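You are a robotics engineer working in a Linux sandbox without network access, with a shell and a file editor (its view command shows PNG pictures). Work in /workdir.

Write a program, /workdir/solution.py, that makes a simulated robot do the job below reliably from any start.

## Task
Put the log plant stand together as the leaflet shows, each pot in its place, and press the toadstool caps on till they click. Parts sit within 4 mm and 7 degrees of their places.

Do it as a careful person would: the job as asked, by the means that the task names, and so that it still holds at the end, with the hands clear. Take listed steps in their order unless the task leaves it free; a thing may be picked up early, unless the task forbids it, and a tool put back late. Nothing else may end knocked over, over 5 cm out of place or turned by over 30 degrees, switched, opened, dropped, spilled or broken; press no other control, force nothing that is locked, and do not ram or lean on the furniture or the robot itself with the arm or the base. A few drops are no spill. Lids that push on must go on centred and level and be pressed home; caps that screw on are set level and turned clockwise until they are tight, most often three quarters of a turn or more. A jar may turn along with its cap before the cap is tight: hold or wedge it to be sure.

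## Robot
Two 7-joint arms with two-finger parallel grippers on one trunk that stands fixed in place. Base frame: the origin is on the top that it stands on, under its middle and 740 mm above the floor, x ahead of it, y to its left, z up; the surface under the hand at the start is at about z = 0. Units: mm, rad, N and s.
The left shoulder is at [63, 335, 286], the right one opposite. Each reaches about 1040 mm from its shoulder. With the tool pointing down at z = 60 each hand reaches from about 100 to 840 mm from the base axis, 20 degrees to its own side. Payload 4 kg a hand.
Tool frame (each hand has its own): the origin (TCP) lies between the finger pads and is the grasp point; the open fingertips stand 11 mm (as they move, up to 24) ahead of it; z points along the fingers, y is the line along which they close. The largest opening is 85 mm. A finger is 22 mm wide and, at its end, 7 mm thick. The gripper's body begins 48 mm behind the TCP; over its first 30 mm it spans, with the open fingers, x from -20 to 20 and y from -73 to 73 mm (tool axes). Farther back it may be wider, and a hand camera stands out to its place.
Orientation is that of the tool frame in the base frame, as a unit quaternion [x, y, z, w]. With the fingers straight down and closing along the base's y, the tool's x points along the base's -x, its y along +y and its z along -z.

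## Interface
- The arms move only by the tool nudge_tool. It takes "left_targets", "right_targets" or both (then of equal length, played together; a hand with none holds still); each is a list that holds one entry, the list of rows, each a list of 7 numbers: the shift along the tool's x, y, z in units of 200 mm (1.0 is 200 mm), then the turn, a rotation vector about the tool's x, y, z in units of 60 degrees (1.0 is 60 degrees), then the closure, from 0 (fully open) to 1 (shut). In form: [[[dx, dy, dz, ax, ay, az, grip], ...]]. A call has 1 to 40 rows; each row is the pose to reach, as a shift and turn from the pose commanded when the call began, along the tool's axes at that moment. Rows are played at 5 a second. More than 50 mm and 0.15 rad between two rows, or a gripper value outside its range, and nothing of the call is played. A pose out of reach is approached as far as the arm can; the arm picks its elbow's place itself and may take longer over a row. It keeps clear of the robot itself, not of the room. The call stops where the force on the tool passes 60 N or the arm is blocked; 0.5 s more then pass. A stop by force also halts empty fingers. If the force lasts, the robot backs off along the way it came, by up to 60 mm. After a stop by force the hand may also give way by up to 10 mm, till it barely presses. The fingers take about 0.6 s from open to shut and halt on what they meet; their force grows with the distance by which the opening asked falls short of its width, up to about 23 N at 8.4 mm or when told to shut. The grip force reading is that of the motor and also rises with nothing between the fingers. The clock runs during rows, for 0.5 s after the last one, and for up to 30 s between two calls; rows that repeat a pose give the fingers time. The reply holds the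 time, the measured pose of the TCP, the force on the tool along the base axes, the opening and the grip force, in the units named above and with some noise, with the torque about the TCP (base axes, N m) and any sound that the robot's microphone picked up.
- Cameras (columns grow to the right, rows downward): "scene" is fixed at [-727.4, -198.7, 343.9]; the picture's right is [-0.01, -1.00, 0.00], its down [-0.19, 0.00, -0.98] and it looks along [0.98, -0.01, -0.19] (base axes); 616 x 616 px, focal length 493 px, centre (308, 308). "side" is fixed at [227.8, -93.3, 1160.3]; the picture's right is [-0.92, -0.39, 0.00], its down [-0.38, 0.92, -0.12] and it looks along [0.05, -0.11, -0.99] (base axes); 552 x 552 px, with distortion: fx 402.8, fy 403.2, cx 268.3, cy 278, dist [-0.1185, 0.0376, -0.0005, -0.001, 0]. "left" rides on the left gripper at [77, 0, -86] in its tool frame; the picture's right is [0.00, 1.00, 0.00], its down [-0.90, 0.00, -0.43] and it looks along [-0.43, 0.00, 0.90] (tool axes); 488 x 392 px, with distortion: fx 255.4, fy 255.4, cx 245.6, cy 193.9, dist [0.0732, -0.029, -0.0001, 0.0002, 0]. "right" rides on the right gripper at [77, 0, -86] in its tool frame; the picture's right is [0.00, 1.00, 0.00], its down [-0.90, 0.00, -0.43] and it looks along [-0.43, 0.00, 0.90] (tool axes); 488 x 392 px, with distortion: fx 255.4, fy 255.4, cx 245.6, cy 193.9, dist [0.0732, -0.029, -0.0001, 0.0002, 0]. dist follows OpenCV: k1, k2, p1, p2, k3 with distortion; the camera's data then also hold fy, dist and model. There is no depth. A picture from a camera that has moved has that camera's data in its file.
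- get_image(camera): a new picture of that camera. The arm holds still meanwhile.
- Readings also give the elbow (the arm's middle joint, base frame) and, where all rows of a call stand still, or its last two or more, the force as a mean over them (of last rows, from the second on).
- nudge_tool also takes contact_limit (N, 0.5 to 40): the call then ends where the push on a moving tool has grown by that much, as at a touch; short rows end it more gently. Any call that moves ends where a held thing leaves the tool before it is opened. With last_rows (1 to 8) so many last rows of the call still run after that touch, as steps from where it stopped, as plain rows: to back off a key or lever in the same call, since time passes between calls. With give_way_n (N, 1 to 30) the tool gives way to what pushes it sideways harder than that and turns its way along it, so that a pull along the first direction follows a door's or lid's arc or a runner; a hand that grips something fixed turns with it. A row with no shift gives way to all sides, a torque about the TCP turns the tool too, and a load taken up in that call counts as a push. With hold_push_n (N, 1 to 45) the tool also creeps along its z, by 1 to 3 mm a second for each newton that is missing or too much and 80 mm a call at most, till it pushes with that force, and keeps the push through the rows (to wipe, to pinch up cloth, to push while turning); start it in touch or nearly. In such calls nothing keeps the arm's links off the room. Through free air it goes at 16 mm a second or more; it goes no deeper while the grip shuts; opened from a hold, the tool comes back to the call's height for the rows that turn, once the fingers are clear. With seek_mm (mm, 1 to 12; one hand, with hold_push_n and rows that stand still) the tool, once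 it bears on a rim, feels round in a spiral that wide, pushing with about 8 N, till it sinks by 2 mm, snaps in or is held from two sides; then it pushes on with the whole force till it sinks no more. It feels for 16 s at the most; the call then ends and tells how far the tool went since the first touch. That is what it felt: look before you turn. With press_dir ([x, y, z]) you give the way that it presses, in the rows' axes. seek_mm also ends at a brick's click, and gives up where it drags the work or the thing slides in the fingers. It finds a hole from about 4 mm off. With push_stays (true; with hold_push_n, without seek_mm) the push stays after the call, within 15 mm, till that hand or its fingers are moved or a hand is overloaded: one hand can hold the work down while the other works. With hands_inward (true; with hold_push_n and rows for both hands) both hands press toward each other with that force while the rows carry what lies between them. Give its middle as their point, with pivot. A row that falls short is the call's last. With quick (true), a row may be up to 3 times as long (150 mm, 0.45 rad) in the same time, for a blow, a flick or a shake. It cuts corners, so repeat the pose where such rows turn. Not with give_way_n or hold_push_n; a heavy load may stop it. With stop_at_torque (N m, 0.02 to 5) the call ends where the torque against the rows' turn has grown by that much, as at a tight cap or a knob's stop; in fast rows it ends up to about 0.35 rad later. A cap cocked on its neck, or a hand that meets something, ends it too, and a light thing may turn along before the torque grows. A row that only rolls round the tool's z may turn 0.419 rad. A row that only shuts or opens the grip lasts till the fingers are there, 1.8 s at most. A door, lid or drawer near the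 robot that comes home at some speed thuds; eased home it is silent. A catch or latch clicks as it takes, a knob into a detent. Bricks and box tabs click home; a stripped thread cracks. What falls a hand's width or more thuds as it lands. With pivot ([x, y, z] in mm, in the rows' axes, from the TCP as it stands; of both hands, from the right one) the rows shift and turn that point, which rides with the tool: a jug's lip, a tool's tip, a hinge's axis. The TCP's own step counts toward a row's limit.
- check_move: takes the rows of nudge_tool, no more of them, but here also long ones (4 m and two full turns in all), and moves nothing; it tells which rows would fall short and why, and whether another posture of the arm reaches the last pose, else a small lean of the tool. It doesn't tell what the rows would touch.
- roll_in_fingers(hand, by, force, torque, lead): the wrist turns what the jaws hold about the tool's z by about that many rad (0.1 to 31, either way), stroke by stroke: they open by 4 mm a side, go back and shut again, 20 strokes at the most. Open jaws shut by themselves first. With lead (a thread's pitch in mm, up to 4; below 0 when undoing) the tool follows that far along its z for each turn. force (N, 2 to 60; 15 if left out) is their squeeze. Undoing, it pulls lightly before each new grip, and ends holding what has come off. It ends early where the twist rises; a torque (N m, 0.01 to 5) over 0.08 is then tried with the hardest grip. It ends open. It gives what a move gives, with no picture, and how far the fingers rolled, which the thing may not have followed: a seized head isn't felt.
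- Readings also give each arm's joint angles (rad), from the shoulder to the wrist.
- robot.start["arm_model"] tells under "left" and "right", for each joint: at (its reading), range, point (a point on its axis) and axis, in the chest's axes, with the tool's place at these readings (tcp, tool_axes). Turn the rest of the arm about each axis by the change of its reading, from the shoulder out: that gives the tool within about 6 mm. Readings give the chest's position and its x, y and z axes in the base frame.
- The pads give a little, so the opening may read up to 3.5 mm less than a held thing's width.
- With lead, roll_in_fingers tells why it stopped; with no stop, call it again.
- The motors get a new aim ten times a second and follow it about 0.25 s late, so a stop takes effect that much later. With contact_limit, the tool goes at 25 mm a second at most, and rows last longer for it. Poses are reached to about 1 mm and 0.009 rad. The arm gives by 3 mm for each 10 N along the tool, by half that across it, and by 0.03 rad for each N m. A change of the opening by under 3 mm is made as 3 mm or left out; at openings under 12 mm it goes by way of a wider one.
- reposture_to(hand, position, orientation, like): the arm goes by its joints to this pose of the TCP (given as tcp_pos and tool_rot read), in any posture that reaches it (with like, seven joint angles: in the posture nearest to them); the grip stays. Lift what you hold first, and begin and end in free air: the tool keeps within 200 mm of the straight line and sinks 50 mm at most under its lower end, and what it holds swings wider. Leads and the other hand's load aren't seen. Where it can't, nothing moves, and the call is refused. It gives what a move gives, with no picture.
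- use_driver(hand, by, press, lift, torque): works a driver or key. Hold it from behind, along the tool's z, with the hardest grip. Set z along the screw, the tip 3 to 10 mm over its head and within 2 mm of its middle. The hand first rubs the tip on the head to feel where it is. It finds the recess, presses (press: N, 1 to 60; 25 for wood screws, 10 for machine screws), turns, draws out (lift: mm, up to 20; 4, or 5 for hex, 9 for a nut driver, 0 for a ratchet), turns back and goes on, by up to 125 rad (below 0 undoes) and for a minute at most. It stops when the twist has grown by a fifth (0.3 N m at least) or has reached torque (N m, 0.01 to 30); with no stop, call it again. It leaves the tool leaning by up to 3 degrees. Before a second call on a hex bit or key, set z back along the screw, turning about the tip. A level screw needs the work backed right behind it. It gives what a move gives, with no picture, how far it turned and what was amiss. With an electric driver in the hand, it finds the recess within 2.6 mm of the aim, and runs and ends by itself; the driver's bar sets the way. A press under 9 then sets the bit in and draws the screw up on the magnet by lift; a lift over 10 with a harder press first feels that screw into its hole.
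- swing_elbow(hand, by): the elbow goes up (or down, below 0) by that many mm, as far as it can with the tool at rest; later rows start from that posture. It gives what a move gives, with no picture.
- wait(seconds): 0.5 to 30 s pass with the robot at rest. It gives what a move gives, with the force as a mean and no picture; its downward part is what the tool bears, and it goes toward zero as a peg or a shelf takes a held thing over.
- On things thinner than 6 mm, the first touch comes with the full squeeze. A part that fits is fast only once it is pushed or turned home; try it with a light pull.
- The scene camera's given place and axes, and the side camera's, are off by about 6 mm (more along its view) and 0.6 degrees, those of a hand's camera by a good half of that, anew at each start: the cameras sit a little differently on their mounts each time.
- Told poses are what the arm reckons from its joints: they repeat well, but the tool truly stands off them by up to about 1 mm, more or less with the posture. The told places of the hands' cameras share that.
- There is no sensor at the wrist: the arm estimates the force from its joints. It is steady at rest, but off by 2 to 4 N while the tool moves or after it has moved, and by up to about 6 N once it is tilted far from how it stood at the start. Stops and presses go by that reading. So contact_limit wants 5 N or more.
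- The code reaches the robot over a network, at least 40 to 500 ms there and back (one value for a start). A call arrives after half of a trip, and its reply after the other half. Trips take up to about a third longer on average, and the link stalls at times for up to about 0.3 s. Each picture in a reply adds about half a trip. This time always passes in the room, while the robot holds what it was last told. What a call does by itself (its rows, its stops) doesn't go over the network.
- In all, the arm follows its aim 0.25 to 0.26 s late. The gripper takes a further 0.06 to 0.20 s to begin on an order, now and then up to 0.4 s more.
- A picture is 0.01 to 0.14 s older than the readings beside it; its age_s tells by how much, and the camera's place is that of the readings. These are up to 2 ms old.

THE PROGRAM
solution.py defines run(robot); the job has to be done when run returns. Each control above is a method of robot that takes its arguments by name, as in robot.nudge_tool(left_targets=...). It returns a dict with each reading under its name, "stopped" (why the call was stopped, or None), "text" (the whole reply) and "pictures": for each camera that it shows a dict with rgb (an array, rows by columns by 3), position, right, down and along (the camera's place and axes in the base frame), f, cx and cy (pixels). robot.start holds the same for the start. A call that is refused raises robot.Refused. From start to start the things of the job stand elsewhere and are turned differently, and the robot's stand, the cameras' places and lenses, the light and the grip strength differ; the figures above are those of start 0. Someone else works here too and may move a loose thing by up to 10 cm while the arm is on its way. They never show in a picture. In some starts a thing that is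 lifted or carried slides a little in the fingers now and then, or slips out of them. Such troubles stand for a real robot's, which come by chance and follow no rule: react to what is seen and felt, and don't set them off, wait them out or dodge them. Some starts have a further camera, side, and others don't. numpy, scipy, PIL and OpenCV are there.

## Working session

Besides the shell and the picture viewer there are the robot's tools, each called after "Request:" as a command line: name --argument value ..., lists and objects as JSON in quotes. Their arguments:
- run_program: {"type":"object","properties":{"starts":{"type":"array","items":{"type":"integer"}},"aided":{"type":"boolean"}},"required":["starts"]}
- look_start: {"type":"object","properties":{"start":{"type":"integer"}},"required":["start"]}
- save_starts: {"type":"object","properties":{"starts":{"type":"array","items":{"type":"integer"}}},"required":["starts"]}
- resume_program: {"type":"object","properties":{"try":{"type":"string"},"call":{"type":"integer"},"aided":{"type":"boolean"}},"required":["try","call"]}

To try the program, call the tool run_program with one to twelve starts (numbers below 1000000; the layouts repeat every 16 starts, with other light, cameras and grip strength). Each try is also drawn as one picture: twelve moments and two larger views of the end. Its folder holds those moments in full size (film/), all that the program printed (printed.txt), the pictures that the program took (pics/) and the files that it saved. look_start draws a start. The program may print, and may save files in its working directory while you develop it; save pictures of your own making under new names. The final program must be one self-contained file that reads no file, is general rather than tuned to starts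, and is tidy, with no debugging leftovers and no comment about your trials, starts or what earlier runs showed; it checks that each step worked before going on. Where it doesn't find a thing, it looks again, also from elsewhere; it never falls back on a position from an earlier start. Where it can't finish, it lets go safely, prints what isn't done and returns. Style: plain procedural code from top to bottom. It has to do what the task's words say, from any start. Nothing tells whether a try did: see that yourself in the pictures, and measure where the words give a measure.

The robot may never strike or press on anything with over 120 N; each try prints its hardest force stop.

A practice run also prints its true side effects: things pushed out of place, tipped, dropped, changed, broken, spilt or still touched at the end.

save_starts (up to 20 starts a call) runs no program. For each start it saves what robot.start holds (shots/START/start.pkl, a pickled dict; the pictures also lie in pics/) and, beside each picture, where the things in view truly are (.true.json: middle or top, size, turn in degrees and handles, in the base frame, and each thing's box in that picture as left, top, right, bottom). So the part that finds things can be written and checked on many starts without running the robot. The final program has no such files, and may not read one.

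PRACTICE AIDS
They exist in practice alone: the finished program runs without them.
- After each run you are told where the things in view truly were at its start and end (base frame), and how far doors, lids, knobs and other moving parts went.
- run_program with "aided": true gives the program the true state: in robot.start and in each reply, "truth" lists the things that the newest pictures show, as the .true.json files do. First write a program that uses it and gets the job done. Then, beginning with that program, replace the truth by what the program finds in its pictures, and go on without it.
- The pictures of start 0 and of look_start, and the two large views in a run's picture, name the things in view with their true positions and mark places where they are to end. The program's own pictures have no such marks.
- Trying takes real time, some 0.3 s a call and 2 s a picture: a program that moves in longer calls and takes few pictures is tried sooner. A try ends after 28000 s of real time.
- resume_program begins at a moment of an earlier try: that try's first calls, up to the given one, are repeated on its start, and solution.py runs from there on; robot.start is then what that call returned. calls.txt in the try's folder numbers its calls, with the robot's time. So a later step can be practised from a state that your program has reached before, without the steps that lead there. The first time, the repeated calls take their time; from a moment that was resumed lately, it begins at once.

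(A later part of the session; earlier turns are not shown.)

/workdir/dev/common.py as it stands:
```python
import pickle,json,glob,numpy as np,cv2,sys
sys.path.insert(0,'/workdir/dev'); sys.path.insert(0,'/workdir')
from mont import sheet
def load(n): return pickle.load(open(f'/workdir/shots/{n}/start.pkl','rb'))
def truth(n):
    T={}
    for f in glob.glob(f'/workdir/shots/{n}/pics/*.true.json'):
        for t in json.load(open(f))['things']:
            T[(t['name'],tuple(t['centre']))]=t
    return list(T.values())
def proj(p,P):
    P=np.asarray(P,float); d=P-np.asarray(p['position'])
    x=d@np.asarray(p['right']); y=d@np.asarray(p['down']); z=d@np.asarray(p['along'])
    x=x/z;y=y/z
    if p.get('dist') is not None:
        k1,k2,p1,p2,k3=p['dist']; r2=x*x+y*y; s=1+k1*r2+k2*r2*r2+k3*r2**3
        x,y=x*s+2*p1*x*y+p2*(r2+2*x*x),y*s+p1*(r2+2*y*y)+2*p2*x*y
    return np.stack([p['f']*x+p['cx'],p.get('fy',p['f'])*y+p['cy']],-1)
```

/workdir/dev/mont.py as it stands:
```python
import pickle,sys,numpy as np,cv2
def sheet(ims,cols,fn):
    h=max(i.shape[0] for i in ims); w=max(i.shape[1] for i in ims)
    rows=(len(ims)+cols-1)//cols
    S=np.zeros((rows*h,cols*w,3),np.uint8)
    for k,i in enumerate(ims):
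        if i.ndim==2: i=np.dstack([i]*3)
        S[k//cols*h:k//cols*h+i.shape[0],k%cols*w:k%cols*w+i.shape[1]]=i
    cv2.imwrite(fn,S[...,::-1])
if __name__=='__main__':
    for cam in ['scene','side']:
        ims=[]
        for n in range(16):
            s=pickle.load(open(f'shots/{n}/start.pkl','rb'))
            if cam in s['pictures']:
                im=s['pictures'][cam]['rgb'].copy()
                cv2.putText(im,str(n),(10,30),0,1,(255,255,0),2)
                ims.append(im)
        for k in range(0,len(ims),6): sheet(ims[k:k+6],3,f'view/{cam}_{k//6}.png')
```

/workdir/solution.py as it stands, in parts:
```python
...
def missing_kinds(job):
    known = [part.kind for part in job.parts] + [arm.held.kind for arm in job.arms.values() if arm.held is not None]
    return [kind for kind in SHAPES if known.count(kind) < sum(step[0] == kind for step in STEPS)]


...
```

Request:
run_program --starts '[110,111,112,113,114,115,116,117,118,119]'

```text
start 110: the program ran to its end; ended at 817 s after 559 calls; force stops 0; side effects: none; picture: runs/022_start110/film.png
truly, at the start (base frame, mm): trunk slab middle [293.0, -120.0, 22.0], turned -45.0 degrees; tall log middle [181.0, -264.0, 60.0], turned -143.0 degrees; log saucer middle [626.0, -179.0, 11.0], turned 134.0 degrees; orange pot middle [530.0, -260.0, 25.0], turned 78.0 degrees; medium log middle [216.0, 152.0, 42.0], turned 55.0 degrees; log saucer middle [439.0, -243.0, 11.0], turned -44.0 degrees; white pot middle [451.0, -496.0, 25.0], turned 151.0 degrees; short log middle [8.0, 231.0, 25.0], turned -146.0 degrees; log saucer middle [364.0, -343.0, 11.0], turned 104.0 degrees; blue pot middle [274.0, -295.0, 25.0], turned 53.0 degrees; toadstool stalk middle [-28.0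, 122.0, 22.0], turned -35.0 degrees; toadstool stalk middle [421.0, -73.0, 22.0], turned 47.0 degrees; toadstool cap middle [347.0, 26.0, 10.0], turned -166.0 degrees; toadstool cap middle [38.0, -172.0, 10.0], turned -75.0 degrees; plant stand leaflet middle [499.0, 84.0, 133.0], turned -45.0 degrees
truly, at the end (base frame, mm): trunk slab middle [293.0, -120.0, 22.0], turned -45.0 degrees; tall log middle [288.0, -61.0, 87.0], turned 174.0 degrees; log saucer middle [349.0, -132.0, 113.0], turned 149.0 degrees; orange pot middle [290.0, -62.0, 176.0], turned 123.0 degrees; medium log middle [349.0, -132.0, 69.0], turned 10.0 degrees; log saucer middle [259.0, -148.0, 78.0], turned -14.0 degrees; white pot middle [349.0, -132.0, 141.0], turned -134.0 degrees; short log middle [259.0, -147.0, 52.0], turned 93.0 degrees; log saucer middle [289.0, -61.0, 148.0], turned 166.0 degrees; blue pot middle [258.0, -148.0, 106.0], turned 53.0 degrees; toadstool stalk middle [312.0, -200.0, 49.0], turned -94.0 degrees; toadstool stalk middle [215.0, -77.0, 49.0], turned 35.0 degrees; toadstool cap middle [215.0, -77.0, 73.0], turned 174.0 degrees; toadstool cap middle [312.0, -200.0, 73.0], turned -101.0 degrees; plant stand leaflet middle [499.0, 84.0, 133.0], turned -45.0 degrees
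Setback: the cap did not go onto its seat
Setback: the slab is not where it was
The plant stand is put together.

start 111: the program ran to its end; ended at 1120 s after 659 calls; force stops 0; side effects: none; picture: runs/022_start111/film.png
truly, at the start (base frame, mm): trunk slab middle [248.0, -240.0, 22.0], turned 38.0 degrees; tall log middle [210.0, -18.0, 60.0], turned -174.0 degrees; log saucer middle [258.0, -479.0, 11.0], turned -9.0 degrees; orange pot middle [582.0, -475.0, 25.0], turned -16.0 degrees; medium log middle [84.0, 121.0, 42.0], turned 69.0 degrees; log saucer middle [621.0, -260.0, 11.0], turned 40.0 degrees; white pot middle [162.0, -397.0, 25.0], turned 118.0 degrees; short log middle [210.0, 133.0, 25.0], turned 97.0 degrees; log saucer middle [513.0, -415.0, 11.0], turned -48.0 degrees; blue pot middle [589.0, -363.0, 25.0], turned 88.0 degrees; toadstool stalk middle [-21.0, -144.0, 22.0], turned -113.0 degrees; toadstool stalk middle [121.0, 44.0, 22.0], turned -118.0 degrees; toadstool cap middle [101.0, -160.0, 10.0], turned -165.0 degrees; toadstool cap middle [308.0, -59.0, 10.0], turned -114.0 degrees; plant stand leaflet middle [477.0, -10.0, 133.0], turned -44.0 degrees
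truly, at the end (base frame, mm): trunk slab middle [248.0, -240.0, 22.0], turned 38.0 degrees; tall log middle [189.0, -237.0, 87.0], turned -144.0 degrees; log saucer middle [271.0, -278.0, 78.0], turned 21.0 degrees; orange pot middle [189.0, -238.0, 176.0], turned -108.0 degrees; medium log middle [268.0, -186.0, 69.0], turned 54.0 degrees; log saucer middle [189.0, -237.0, 148.0], turned 145.0 degrees; white pot middle [269.0, -186.0, 141.0], turned 103.0 degrees; short log middle [271.0, -277.0, 52.0], turned -158.0 degrees; log saucer middle [268.0, -186.0, 113.0], turned 9.0 degrees; blue pot middle [272.0, -277.0, 106.0], turned -168.0 degrees; toadstool stalk middle [196.0, -312.0, 49.0], turned 51.0 degrees; toadstool stalk middle [330.0, -232.0, 49.0], turned -118.0 degrees; toadstool cap middle [196.0, -313.0, 74.0], turned -134.0 degrees; toadstool cap middle [331.0, -232.0, 74.0], turned -129.0 degrees; medium cork ring middle [-120.0, 156.0, 8.0], turned -45.0 degrees; large cork ring middle [-180.0, 216.0, 8.0], turned -45.0 degrees
Setback: the saucer is not where it was
Setback: the part left the right hand
The plant stand is put together.

start 112: the program ran to its end; ended at 694 s after 510 calls; force stops 0; side effects: none; picture: runs/022_start112/film.png
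truly, at the start (base frame, mm): trunk slab middle [328.0, -155.0, 22.0], turned -45.0 degrees; tall log middle [344.0, 26.0, 60.0], turned -74.0 degrees; log saucer middle [295.0, -330.0, 11.0], turned -110.0 degrees; orange pot middle [537.0, -198.0, 25.0], turned 21.0 degrees; medium log middle [-6.0, 142.0, 42.0], turned 146.0 degrees; log saucer middle [404.0, -348.0, 11.0], turned -45.0 degrees; white pot middle [470.0, -549.0, 25.0], turned 44.0 degrees; short log middle [113.0, 184.0, 25.0], turned -134.0 degrees; log saucer middle [352.0, -474.0, 11.0], turned -14.0 degrees; blue pot middle [499.0, -297.0, 25.0], turned -47.0 degrees; toadstool stalk middle [285.0, 131.0, 22.0], turned 140.0 degrees; toadstool stalk middle [456.0, -57.0, 22.0], turned 43.0 degrees; toadstool cap middle [278.0, 52.0, 10.0], turned 56.0 degrees; toadstool cap middle [201.0, -1.0, 10.0], turned -153.0 degrees; plant stand leaflet middle [570.0, 23.0, 133.0], turned -45.0 degrees
truly, at the end (base frame, mm): trunk slab middle [328.0, -155.0, 22.0], turned -45.0 degrees; tall log middle [324.0, -96.0, 87.0], turned -88.0 degrees; log saucer middle [293.0, -182.0, 78.0], turned -140.0 degrees; orange pot middle [324.0, -94.0, 176.0], turned 52.0 degrees; medium log middle [384.0, -167.0, 69.0], turned 26.0 degrees; log saucer middle [385.0, -167.0, 113.0], turned -15.0 degrees; white pot middle [385.0, -166.0, 141.0], turned 103.0 degrees; short log middle [294.0, -182.0, 52.0], turned -158.0 degrees; log saucer middle [324.0, -95.0, 148.0], turned 76.0 degrees; blue pot middle [294.0, -181.0, 106.0], turned -33.0 degrees; toadstool stalk middle [347.0, -236.0, 49.0], turned 36.0 degrees; toadstool stalk middle [249.0, -112.0, 49.0], turned 13.0 degrees; toadstool cap middle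 [347.0, -236.0, 73.0], turned -4.0 degrees; toadstool cap middle [250.0, -112.0, 74.0], turned -153.0 degrees; plant stand leaflet middle [570.0, 23.0, 133.0], turned -45.0 degrees
Setback: the short log is not where it was
The plant stand is put together.

start 113: the program ran to its end; ended at 573 s after 425 calls; force stops 0; side effects: none; picture: runs/022_start113/film.png
truly, at the start (base frame, mm): trunk slab middle [322.0, -192.0, 22.0], turned -90.0 degrees; tall log middle [142.0, -97.0, 60.0], turned -47.0 degrees; log saucer middle [174.0, -324.0, 11.0], turned 79.0 degrees; orange pot middle [340.0, -400.0, 25.0], turned 70.0 degrees; medium log middle [73.0, -133.0, 42.0], turned -102.0 degrees; log saucer middle [84.0, -521.0, 11.0], turned -117.0 degrees; white pot middle [173.0, -434.0, 25.0], turned 158.0 degrees; short log middle [237.0, -3.0, 25.0], turned -48.0 degrees; log saucer middle [352.0, -529.0, 11.0], turned -73.0 degrees; blue pot middle [479.0, -116.0, 25.0], turned 122.0 degrees; toadstool stalk middle [497.0, -194.0, 22.0], turned -76.0 degrees; toadstool stalk middle [168.0, -157.0, 22.0], turned -11.0 degrees; toadstool cap middle [287.0, 206.0, 10.0], turned 177.0 degrees; toadstool cap middle [518.0, 20.0, 10.0], turned 98.0 degrees; plant stand leaflet middle [625.0, -235.0, 133.0], turned -91.0 degrees
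truly, at the end (base frame, mm): trunk slab middle [322.0, -192.0, 22.0], turned -90.0 degrees; tall log middle [361.0, -147.0, 87.0], turned -32.0 degrees; log saucer middle [361.0, -147.0, 148.0], turned 94.0 degrees; orange pot middle [360.0, -146.0, 176.0], turned 100.0 degrees; medium log middle [352.0, -240.0, 69.0], turned -72.0 degrees; log saucer middle [352.0, -240.0, 113.0], turned -147.0 degrees; white pot middle [353.0, -240.0, 141.0], turned 113.0 degrees; short log middle [279.0, -187.0, 52.0], turned -4.0 degrees; log saucer middle [278.0, -187.0, 78.0], turned 2.0 degrees; blue pot middle [278.0, -187.0, 106.0], turned 107.0 degrees; toadstool stalk middle [297.0, -106.0, 49.0], turned -39.0 degrees; toadstool stalk middle [279.0, -262.0, 49.0], turned 47.0 degrees; toadstool cap middle [278.0, -262.0, 74.0], turned -3.0 degrees; toadstool cap middle [297.0, -106.0, 73.0], turned 59.0 degrees; plant stand leaflet middle [625.0, -235.0, 133.0], turned -91.0 degrees
The plant stand is put together.

start 114: the program ran to its end; ended at 674 s after 463 calls; force stops 0; side effects: none; picture: runs/022_start114/film.png
truly, at the start (base frame, mm): trunk slab middle [299.0, -151.0, 22.0], turned -42.0 degrees; tall log middle [180.0, 169.0, 60.0], turned 109.0 degrees; log saucer middle [299.0, -392.0, 11.0], turned -98.0 degrees; orange pot middle [614.0, -148.0, 25.0], turned 164.0 degrees; medium log middle [78.0, 203.0, 42.0], turned -113.0 degrees; log saucer middle [479.0, -237.0, 11.0], turned -132.0 degrees; white pot middle [725.0, -217.0, 25.0], turned -168.0 degrees; short log middle [55.0, 74.0, 25.0], turned -157.0 degrees; log saucer middle [461.0, -389.0, 11.0], turned -99.0 degrees; blue pot middle [609.0, -368.0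, 25.0], turned 151.0 degrees; toadstool stalk middle [183.0, 40.0, 22.0], turned -47.0 degrees; toadstool stalk middle [451.0, -70.0, 22.0], turned -138.0 degrees; toadstool cap middle [221.0, -315.0, 10.0], turned -88.0 degrees; toadstool cap middle [116.0, -188.0, 10.0], turned 138.0 degrees; plant stand leaflet middle [472.0, 123.0, 133.0], turned -44.0 degrees
truly, at the end (base frame, mm): trunk slab middle [299.0, -151.0, 22.0], turned -42.0 degrees; tall log middle [291.0, -93.0, 87.0], turned 50.0 degrees; log saucer middle [291.0, -93.0, 148.0], turned -8.0 degrees; orange pot middle [291.0, -94.0, 176.0], turned -166.0 degrees; medium log middle [355.0, -161.0, 69.0], turned 97.0 degrees; log saucer middle [266.0, -181.0, 78.0], turned 169.0 degrees; white pot middle [355.0, -161.0, 141.0], turned -139.0 degrees; short log middle [266.0, -181.0, 52.0], turned -127.0 degrees; log saucer middle [355.0, -161.0, 113.0], turned -39.0 degrees; blue pot middle [265.0, -182.0, 106.0], turned 121.0 degrees; toadstool stalk middle [321.0, -231.0, 49.0], turned -14.0 degrees; toadstool stalk middle [218.0, -113.0, 49.0], turned -169.0 degrees; toadstool cap middle [322.0, -231.0, 74.0], turned -107.0 degrees; toadstool cap middle [218.0, -113.0, 74.0], turned 123.0 degrees; plant stand leaflet middle [472.0, 123.0, 133.0], turned -44.0 degrees; medium cork ring middle [-120.0, 226.0, 8.0], turned -45.0 degrees
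The plant stand is put together.

start 115: the program ran to its end; ended at 677 s after 512 calls; force stops 0; side effects: none; picture: runs/022_start115/film.png
truly, at the start (base frame, mm): trunk slab middle [276.0, -90.0, 22.0], turned -41.0 degrees; tall log middle [72.0, 143.0, 60.0], turned -151.0 degrees; log saucer middle [391.0, -241.0, 11.0], turned 128.0 degrees; orange pot middle [387.0, 6.0, 25.0], turned 65.0 degrees; medium log middle [-52.0, 200.0, 42.0], turned -9.0 degrees; log saucer middle [162.0, -194.0, 11.0], turned -56.0 degrees; white pot middle [499.0, -160.0, 25.0], turned 85.0 degrees; short log middle [186.0, 67.0, 25.0], turned 102.0 degrees; log saucer middle [605.0, -384.0, 11.0], turned 132.0 degrees; blue pot middle [409.0, -359.0, 25.0], turned -47.0 degrees; toadstool stalk middle [516.0, -225.0, 22.0], turned 144.0 degrees; toadstool stalk middle [264.0, 180.0, 22.0], turned 96.0 degrees; toadstool cap middle [219.0, 141.0, 10.0], turned 38.0 degrees; toadstool cap middle [66.0, -91.0, 10.0], turned 28.0 degrees; plant stand leaflet middle [521.0, 82.0, 133.0], turned -46.0 degrees
truly, at the end (base frame, mm): trunk slab middle [276.0, -90.0, 22.0], turned -41.0 degrees; tall log middle [268.0, -32.0, 87.0], turned 164.0 degrees; log saucer middle [333.0, -99.0, 113.0], turned 163.0 degrees; orange pot middle [267.0, -32.0, 176.0], turned 80.0 degrees; medium log middle [332.0, -99.0, 69.0], turned -129.0 degrees; log saucer middle [243.0, -120.0, 78.0], turned -26.0 degrees; white pot middle [333.0, -99.0, 141.0], turned 100.0 degrees; short log middle [243.0, -120.0, 52.0], turned 102.0 degrees; log saucer middle [268.0, -32.0, 148.0], turned -168.0 degrees; blue pot middle [242.0, -120.0, 106.0], turned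 -2.0 degrees; toadstool stalk middle [195.0, -52.0, 49.0], turned -142.0 degrees; toadstool stalk middle [300.0, -170.0, 49.0], turned -11.0 degrees; toadstool cap middle [195.0, -52.0, 74.0], turned 38.0 degrees; toadstool cap middle [300.0, -170.0, 73.0], turned 103.0 degrees; plant stand leaflet middle [521.0, 82.0, 133.0], turned -46.0 degrees
Setback: the saucer is not where it was
The plant stand is put together.

start 116: the program ran to its end; ended at 2989 s after 1058 calls; force stops 0; side effects: armature leaflet was pushed out of place; picture: runs/022_start116/film.png
truly, at the start (base frame, mm): trunk slab middle [293.0, -120.0, 22.0], turned -45.0 degrees; tall log middle [128.0, -231.0, 60.0], turned 164.0 degrees; log saucer middle [281.0, -335.0, 11.0], turned 112.0 degrees; orange pot middle [231.0, -255.0, 25.0], turned 69.0 degrees; medium log middle [235.0, 174.0, 42.0], turned -32.0 degrees; log saucer middle [547.0, -425.0, 11.0], turned -139.0 degrees; white pot middle [682.0, -233.0, 25.0], turned 106.0 degrees; short log middle [247.0, 76.0, 25.0], turned -66.0 degrees; log saucer middle [514.0, -201.0, 11.0], turned 158.0 degrees; blue pot middle [613.0, -365.0, 25.0], turned 18.0 degrees; toadstool stalk middle [188.0, 2.0, 22.0], turned -139.0 degrees; toadstool stalk middle [311.0, 45.0, 22.0], turned 101.0 degrees; toadstool cap middle [117.0, 24.0, 10.0], turned -109.0 degrees; toadstool cap middle [353.0, 10.0, 10.0], turned 143.0 degrees; plant stand leaflet middle [505.0, 77.0, 133.0], turned -48.0 degrees
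truly, at the end (base frame, mm): trunk slab middle [293.0, -120.0, 22.0], turned -45.0 degrees; tall log middle [288.0, -61.0, 87.0], turned -106.0 degrees; log saucer middle [288.0, -61.0, 148.0], turned 75.0 degrees; orange pot middle [290.0, -61.0, 176.0], turned 84.0 degrees; medium log middle [349.0, -132.0, 69.0], turned -77.0 degrees; log saucer middle [349.0, -132.0, 113.0], turned -109.0 degrees; white pot middle [350.0, -131.0, 141.0], turned 151.0 degrees; short log middle [258.0, -147.0, 52.0], turned -96.0 degrees; log saucer middle [258.0, -147.0, 78.0], turned 143.0 degrees; blue pot middle [260.0, -147.0, 106.0], turned 108.0 degrees; toadstool stalk middle [188.0, 2.0, 22.0], turned -139.0 degrees; toadstool stalk middle [311.0, 45.0, 22.0], turned 101.0 degrees; toadstool cap middle [117.0, 24.0, 10.0], turned -109.0 degrees; toadstool cap middle [353.0, 10.0, 10.0], turned 143.0 degrees; plant stand leaflet middle [505.0, 77.0, 133.0], turned -48.0 degrees; armature leaflet middle [-157.0, 740.0, 133.0], turned -44.0 degrees
Setback: the saucer is not where it was
Not done: stalk (left peg), stalk (right peg), cap (left peg), cap (right peg)

start 117: the program ran to its end; ended at 820 s after 497 calls; force stops 0; side effects: none; picture: runs/022_start117/film.png
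truly, at the start (base frame, mm): trunk slab middle [222.0, -190.0, 22.0], turned -45.0 degrees; tall log middle [110.0, -33.0, 60.0], turned -109.0 degrees; log saucer middle [274.0, -404.0, 11.0], turned -168.0 degrees; orange pot middle [431.0, -291.0, 25.0], turned 162.0 degrees; medium log middle [62.0, -236.0, 42.0], turned -28.0 degrees; log saucer middle [355.0, -342.0, 11.0], turned 98.0 degrees; white pot middle [630.0, -290.0, 25.0], turned 108.0 degrees; short log middle [167.0, 64.0, 25.0], turned -153.0 degrees; log saucer middle [520.0, -480.0, 11.0], turned 62.0 degrees; blue pot middle [528.0, -310.0, 25.0], turned -163.0 degrees; toadstool stalk middle [176.0, -346.0, 22.0], turned 19.0 degrees; toadstool stalk middle [358.0, -128.0, 22.0], turned -87.0 degrees; toadstool cap middle [48.0, 80.0, 10.0], turned 123.0 degrees; toadstool cap middle [119.0, 193.0, 10.0], turned 91.0 degrees; plant stand leaflet middle [420.0, 32.0, 133.0], turned -46.0 degrees
truly, at the end (base frame, mm): trunk slab middle [222.0, -190.0, 22.0], turned -45.0 degrees; tall log middle [217.0, -132.0, 87.0], turned -94.0 degrees; log saucer middle [188.0, -219.0, 78.0], turned -153.0 degrees; orange pot middle [217.0, -131.0, 176.0], turned -153.0 degrees; medium log middle [277.0, -203.0, 69.0], turned -12.0 degrees; log saucer middle [217.0, -131.0, 148.0], turned 128.0 degrees; white pot middle [277.0, -202.0, 141.0], turned 138.0 degrees; short log middle [188.0, -218.0, 52.0], turned 43.0 degrees; log saucer middle [277.0, -202.0, 113.0], turned 138.0 degrees; blue pot middle [188.0, -219.0, 106.0], turned 107.0 degrees; toadstool stalk middle [242.0, -271.0, 49.0], turned 3.0 degrees; toadstool stalk middle [143.0, -148.0, 49.0], turned -117.0 degrees; toadstool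 cap middle [242.0, -271.0, 73.0], turned 79.0 degrees; toadstool cap middle [143.0, -148.0, 74.0], turned -179.0 degrees; plant stand leaflet middle [420.0, 32.0, 133.0], turned -46.0 degrees
The plant stand is put together.

start 118: the program ran to its end; ended at 679 s after 490 calls; force stops 0; side effects: none; picture: runs/022_start118/film.png
truly, at the start (base frame, mm): trunk slab middle [289.0, -276.0, 22.0], turned -139.0 degrees; tall log middle [238.0, -119.0, 60.0], turned -68.0 degrees; log saucer middle [465.0, -376.0, 11.0], turned 7.0 degrees; orange pot middle [509.0, -283.0, 25.0], turned -147.0 degrees; medium log middle [214.0, 53.0, 42.0], turned -41.0 degrees; log saucer middle [345.0, -489.0, 11.0], turned 173.0 degrees; white pot middle [248.0, -578.0, 25.0], turned -169.0 degrees; short log middle [67.0, -89.0, 25.0], turned -42.0 degrees; log saucer middle [589.0, -585.0, 11.0], turned 111.0 degrees; blue pot middle [576.0, -395.0, 25.0], turned -97.0 degrees; toadstool stalk middle [183.0, -28.0, 22.0], turned 40.0 degrees; toadstool stalk middle [344.0, -85.0, 22.0], turned 88.0 degrees; toadstool cap middle [93.0, 143.0, 10.0], turned -176.0 degrees; toadstool cap middle [146.0, -181.0, 10.0], turned -99.0 degrees; plant stand leaflet middle [505.0, -47.0, 133.0], turned -45.0 degrees
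truly, at the end (base frame, mm): trunk slab middle [289.0, -276.0, 22.0], turned -139.0 degrees; tall log middle [348.0, -275.0, 87.0], turned -82.0 degrees; log saucer middle [274.0, -331.0, 113.0], turned 72.0 degrees; orange pot middle [348.0, -275.0, 176.0], turned -147.0 degrees; medium log middle [274.0, -331.0, 69.0], turned -62.0 degrees; log saucer middle [264.0, -240.0, 78.0], turned -157.0 degrees; white pot middle [273.0, -330.0, 141.0], turned -125.0 degrees; short log middle [264.0, -240.0, 52.0], turned 18.0 degrees; log saucer middle [348.0, -274.0, 148.0], turned 168.0 degrees; blue pot middle [264.0, -239.0, 106.0], turned 11.0 degrees; toadstool stalk middle [207.0, -290.0, 49.0], turned -160.0 degrees; toadstool stalk middle [337.0, -200.0, 49.0], turned 74.0 degrees; toadstool cap middle [207.0, -290.0, 74.0], turned -56.0 degrees; toadstool cap middle [337.0, -200.0, 74.0], turned -104.0 degrees; plant stand leaflet middle [505.0, -47.0, 133.0], turned -45.0 degrees
Setback: the cap is not where it was
The plant stand is put together.

start 119: the program ran to its end; ended at 1525 s after 796 calls; force stops 0; side effects: none; picture: runs/022_start119/film.png
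truly, at the start (base frame, mm): trunk slab middle [247.0, -142.0, 22.0], turned 33.0 degrees; tall log middle [239.0, 114.0, 60.0], turned 38.0 degrees; log saucer middle [356.0, -281.0, 11.0], turned -29.0 degrees; orange pot middle [488.0, -550.0, 25.0], turned -119.0 degrees; medium log middle [53.0, 172.0, 42.0], turned -141.0 degrees; log saucer middle [509.0, -183.0, 11.0], turned -78.0 degrees; white pot middle [519.0, -340.0, 25.0], turned -73.0 degrees; short log middle [107.0, 33.0, 25.0], turned -30.0 degrees; log saucer middle [659.0, -400.0, 11.0], turned -118.0 degrees; blue pot middle [659.0, -169.0, 25.0], turned 164.0 degrees; toadstool stalk middle [303.0, 83.0, 22.0], turned -137.0 degrees; toadstool stalk middle [120.0, 112.0, 22.0], turned -88.0 degrees; toadstool cap middle [100.0, -81.0, 10.0], turned 39.0 degrees; toadstool cap middle [175.0, 145.0, 10.0], turned -59.0 degrees; plant stand leaflet middle [497.0, 95.0, 133.0], turned -45.0 degrees
truly, at the end (base frame, mm): trunk slab middle [247.0, -142.0, 22.0], turned 33.0 degrees; tall log middle [188.0, -134.0, 87.0], turned 47.0 degrees; log saucer middle [267.0, -182.0, 78.0], turned -44.0 degrees; orange pot middle [189.0, -134.0, 176.0], turned 165.0 degrees; medium log middle [271.0, -91.0, 69.0], turned 99.0 degrees; log saucer middle [271.0, -91.0, 113.0], turned -47.0 degrees; white pot middle [271.0, -90.0, 141.0], turned -13.0 degrees; short log middle [267.0, -182.0, 52.0], turned 14.0 degrees; log saucer middle [188.0, -134.0, 148.0], turned 2.0 degrees; blue pot middle [267.0, -181.0, 106.0], turned -91.0 degrees; toadstool stalk middle [189.0, -210.0, 49.0], turned 73.0 degrees; toadstool stalk middle [330.0, -141.0, 49.0], turned -169.0 degrees; toadstool cap middle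 [190.0, -210.0, 74.0], turned 54.0 degrees; toadstool cap middle [330.0, -141.0, 74.0], turned 124.0 degrees; plant stand leaflet middle [498.0, 96.0, 133.0], turned -45.0 degrees
Setback: the part left the right hand
Setback: the cap did not go onto its seat
Setback: stopped in row 3 (left hand): the held thing left the tool; the commanded pose is now the measured one
Setback: the part left the right hand
The plant stand is put together.
```

```bash
cd /workdir; ls runs/022_start116 runs/022_start116/pics | head -30; ls runs/022_start116/pics | wc -l; head -c 1500 runs/022_start116/calls.txt
```

```text
runs/022_start116:
calls.txt
film
film.png
pics
printed.txt
solution.py

runs/022_start116/pics:
000_left.json
000_left.png
000_right.json
000_right.png
000_scene.json
000_scene.png
000_side.json
000_side.png
001_scene.json
001_scene.png
002_right.json
002_right.png
003_left.json
003_left.png
007_right.json
007_right.png
014_right.json
014_right.png
018_right.json
018_right.png
022_right.json
586
1 0.2 s get_image
2 0.4 s get_image
3 0.7 s get_image
4 4.8 s reposture_to
5 6.5 s reposture_to
6 6.6 s get_image
7 9.2 s reposture_to
8 11.4 s reposture_to
9 13.2 s reposture_to
10 14.9 s reposture_to
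11 17.0 s reposture_to
12 17.1 s get_image
13 19.2 s reposture_to
14 21.1 s reposture_to
15 21.2 s get_image
16 24.0 s reposture_to
17 26.6 s reposture_to
18 26.8 s get_image
19 29.4 s reposture_to
20 31.8 s reposture_to
21 31.9 s get_image
22 34.2 s reposture_to
23 36.0 s reposture_to
24 38.0 s reposture_to
25 38.1 s get_image
26 40.8 s reposture_to
27 43.3 s reposture_to
28 45.8 s reposture_to
29 46.0 s get_image
30 47.9 s reposture_to
31 49.6 s reposture_to
32 49.8 s get_image
33 52.1 s reposture_to
34 54.2 s reposture_to
35 54.4 s get_image
36 56.7 s reposture_to
37 58.3 s reposture_to
38 60.0 s reposture_to
39 60.1 s get_image
40 62.9 s reposture_to
41 63.0 s get_image
42 65.6 s reposture_to
43 68.1 s reposture_to
44 70.5 s reposture_to
45 70.6 s get_image
46 73.0 s reposture_to
47 75.2 s reposture_to
48 75.3 s get_image
49 77.4 s reposture_to
50 79.5 s reposture_to
51 79.6 s get_image
52 82.2 s reposture_to
53 84.7 s reposture_to
54 84.8 s get_image
55 91.0 s reposture_to
56 91.2 s get_image
57 93.7 s reposture_to
58 96.0 s reposture_to
59 98.4 s reposture_to
60 100.9 s reposture_to
61 101.1 s get_image
62 104.0 s reposture_to
63 106.7 s reposture_to
64 109.5 s reposture_to
65 112.2 s reposture_to
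66 112.3 s get_image
67 114.5 s reposture_to
68 116.2 s reposture_to
69 118
```

View /workdir/runs/022_start116/film.png

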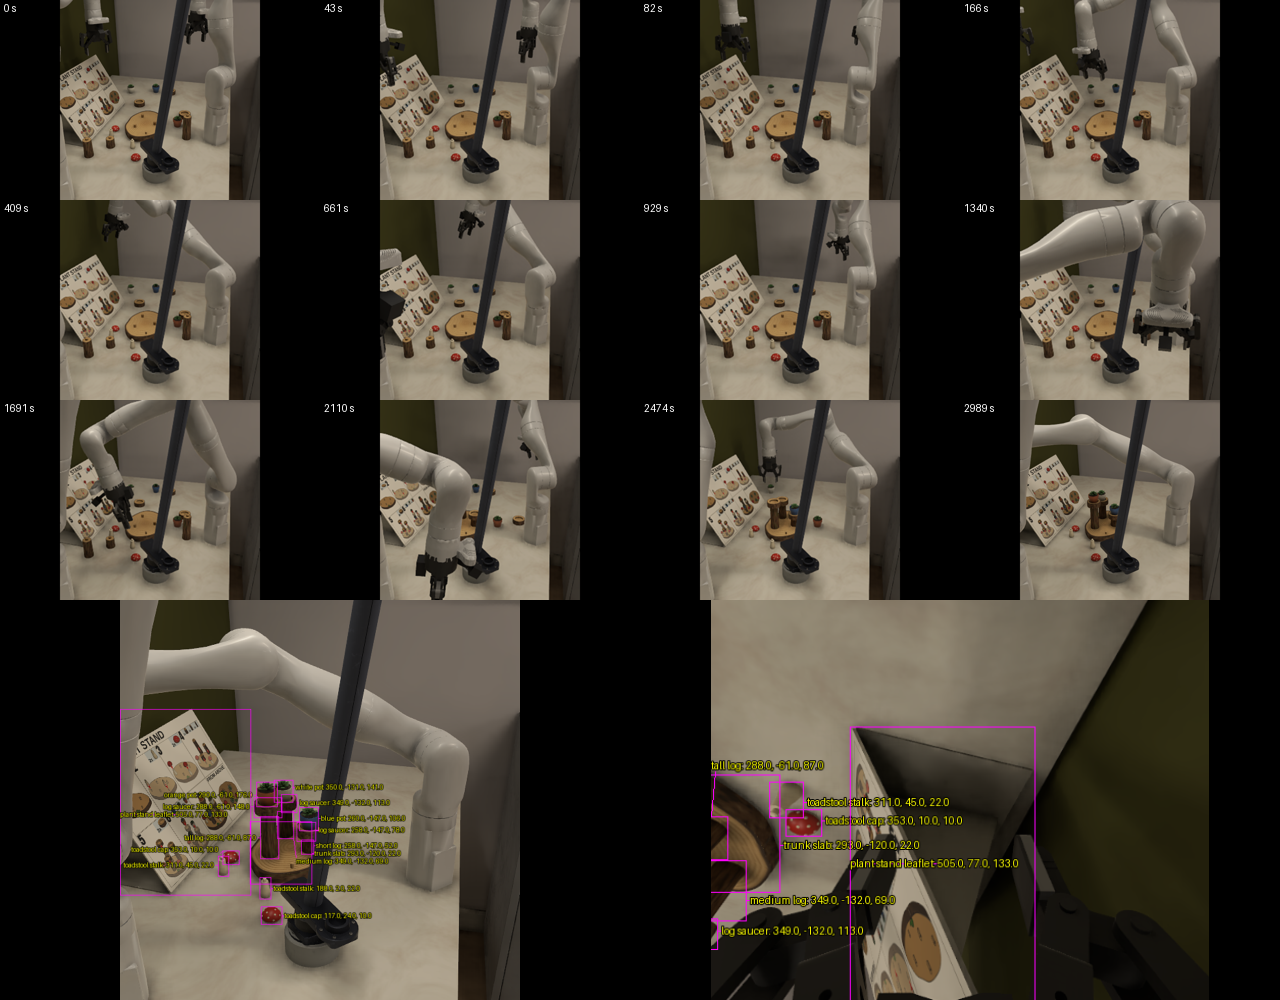

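```bash
cd /workdir; cat > dev/first.py <<'EOF'


# ---------------- stop after the first stock-taking; at most two close looks
_look_closely=look_closely; F=SimpleNamespace(n=0)
class Enough(BaseException): pass
def look_closely(job,spot):
    F.n+=1
    if F.n>2: raise Enough
    return _look_closely(job,spot)
_advance=advance
def advance(job):
    G.job=job
    if job.ready:
        print('READY missing',missing_kinds(job),'close looks',F.n); return False
    try: return _advance(job)
    except Enough:
        print('READY gave up, missing',missing_kinds(job)); return False
EOF
cat src/p*.py dev/spy.py dev/first.py > solution.py; cd dev; python - <<'EOF'
import cv2,glob,numpy as np
from common import sheet
F=sorted(glob.glob('/workdir/runs/022_start116/pics/*.png'),key=lambda f:int(f.split('/')[-1].split('_')[0]))
ims=[]
for f in F[7:34:3]:
    im=cv2.imread(f)[...,::-1].copy(); cv2.putText(im,f.split('/')[-1],(5,15),0,0.5,(255,255,0),1); ims.append(im)
sheet(ims,3,'/workdir/view/v.png')
EOF
```

```text
(no output)
```

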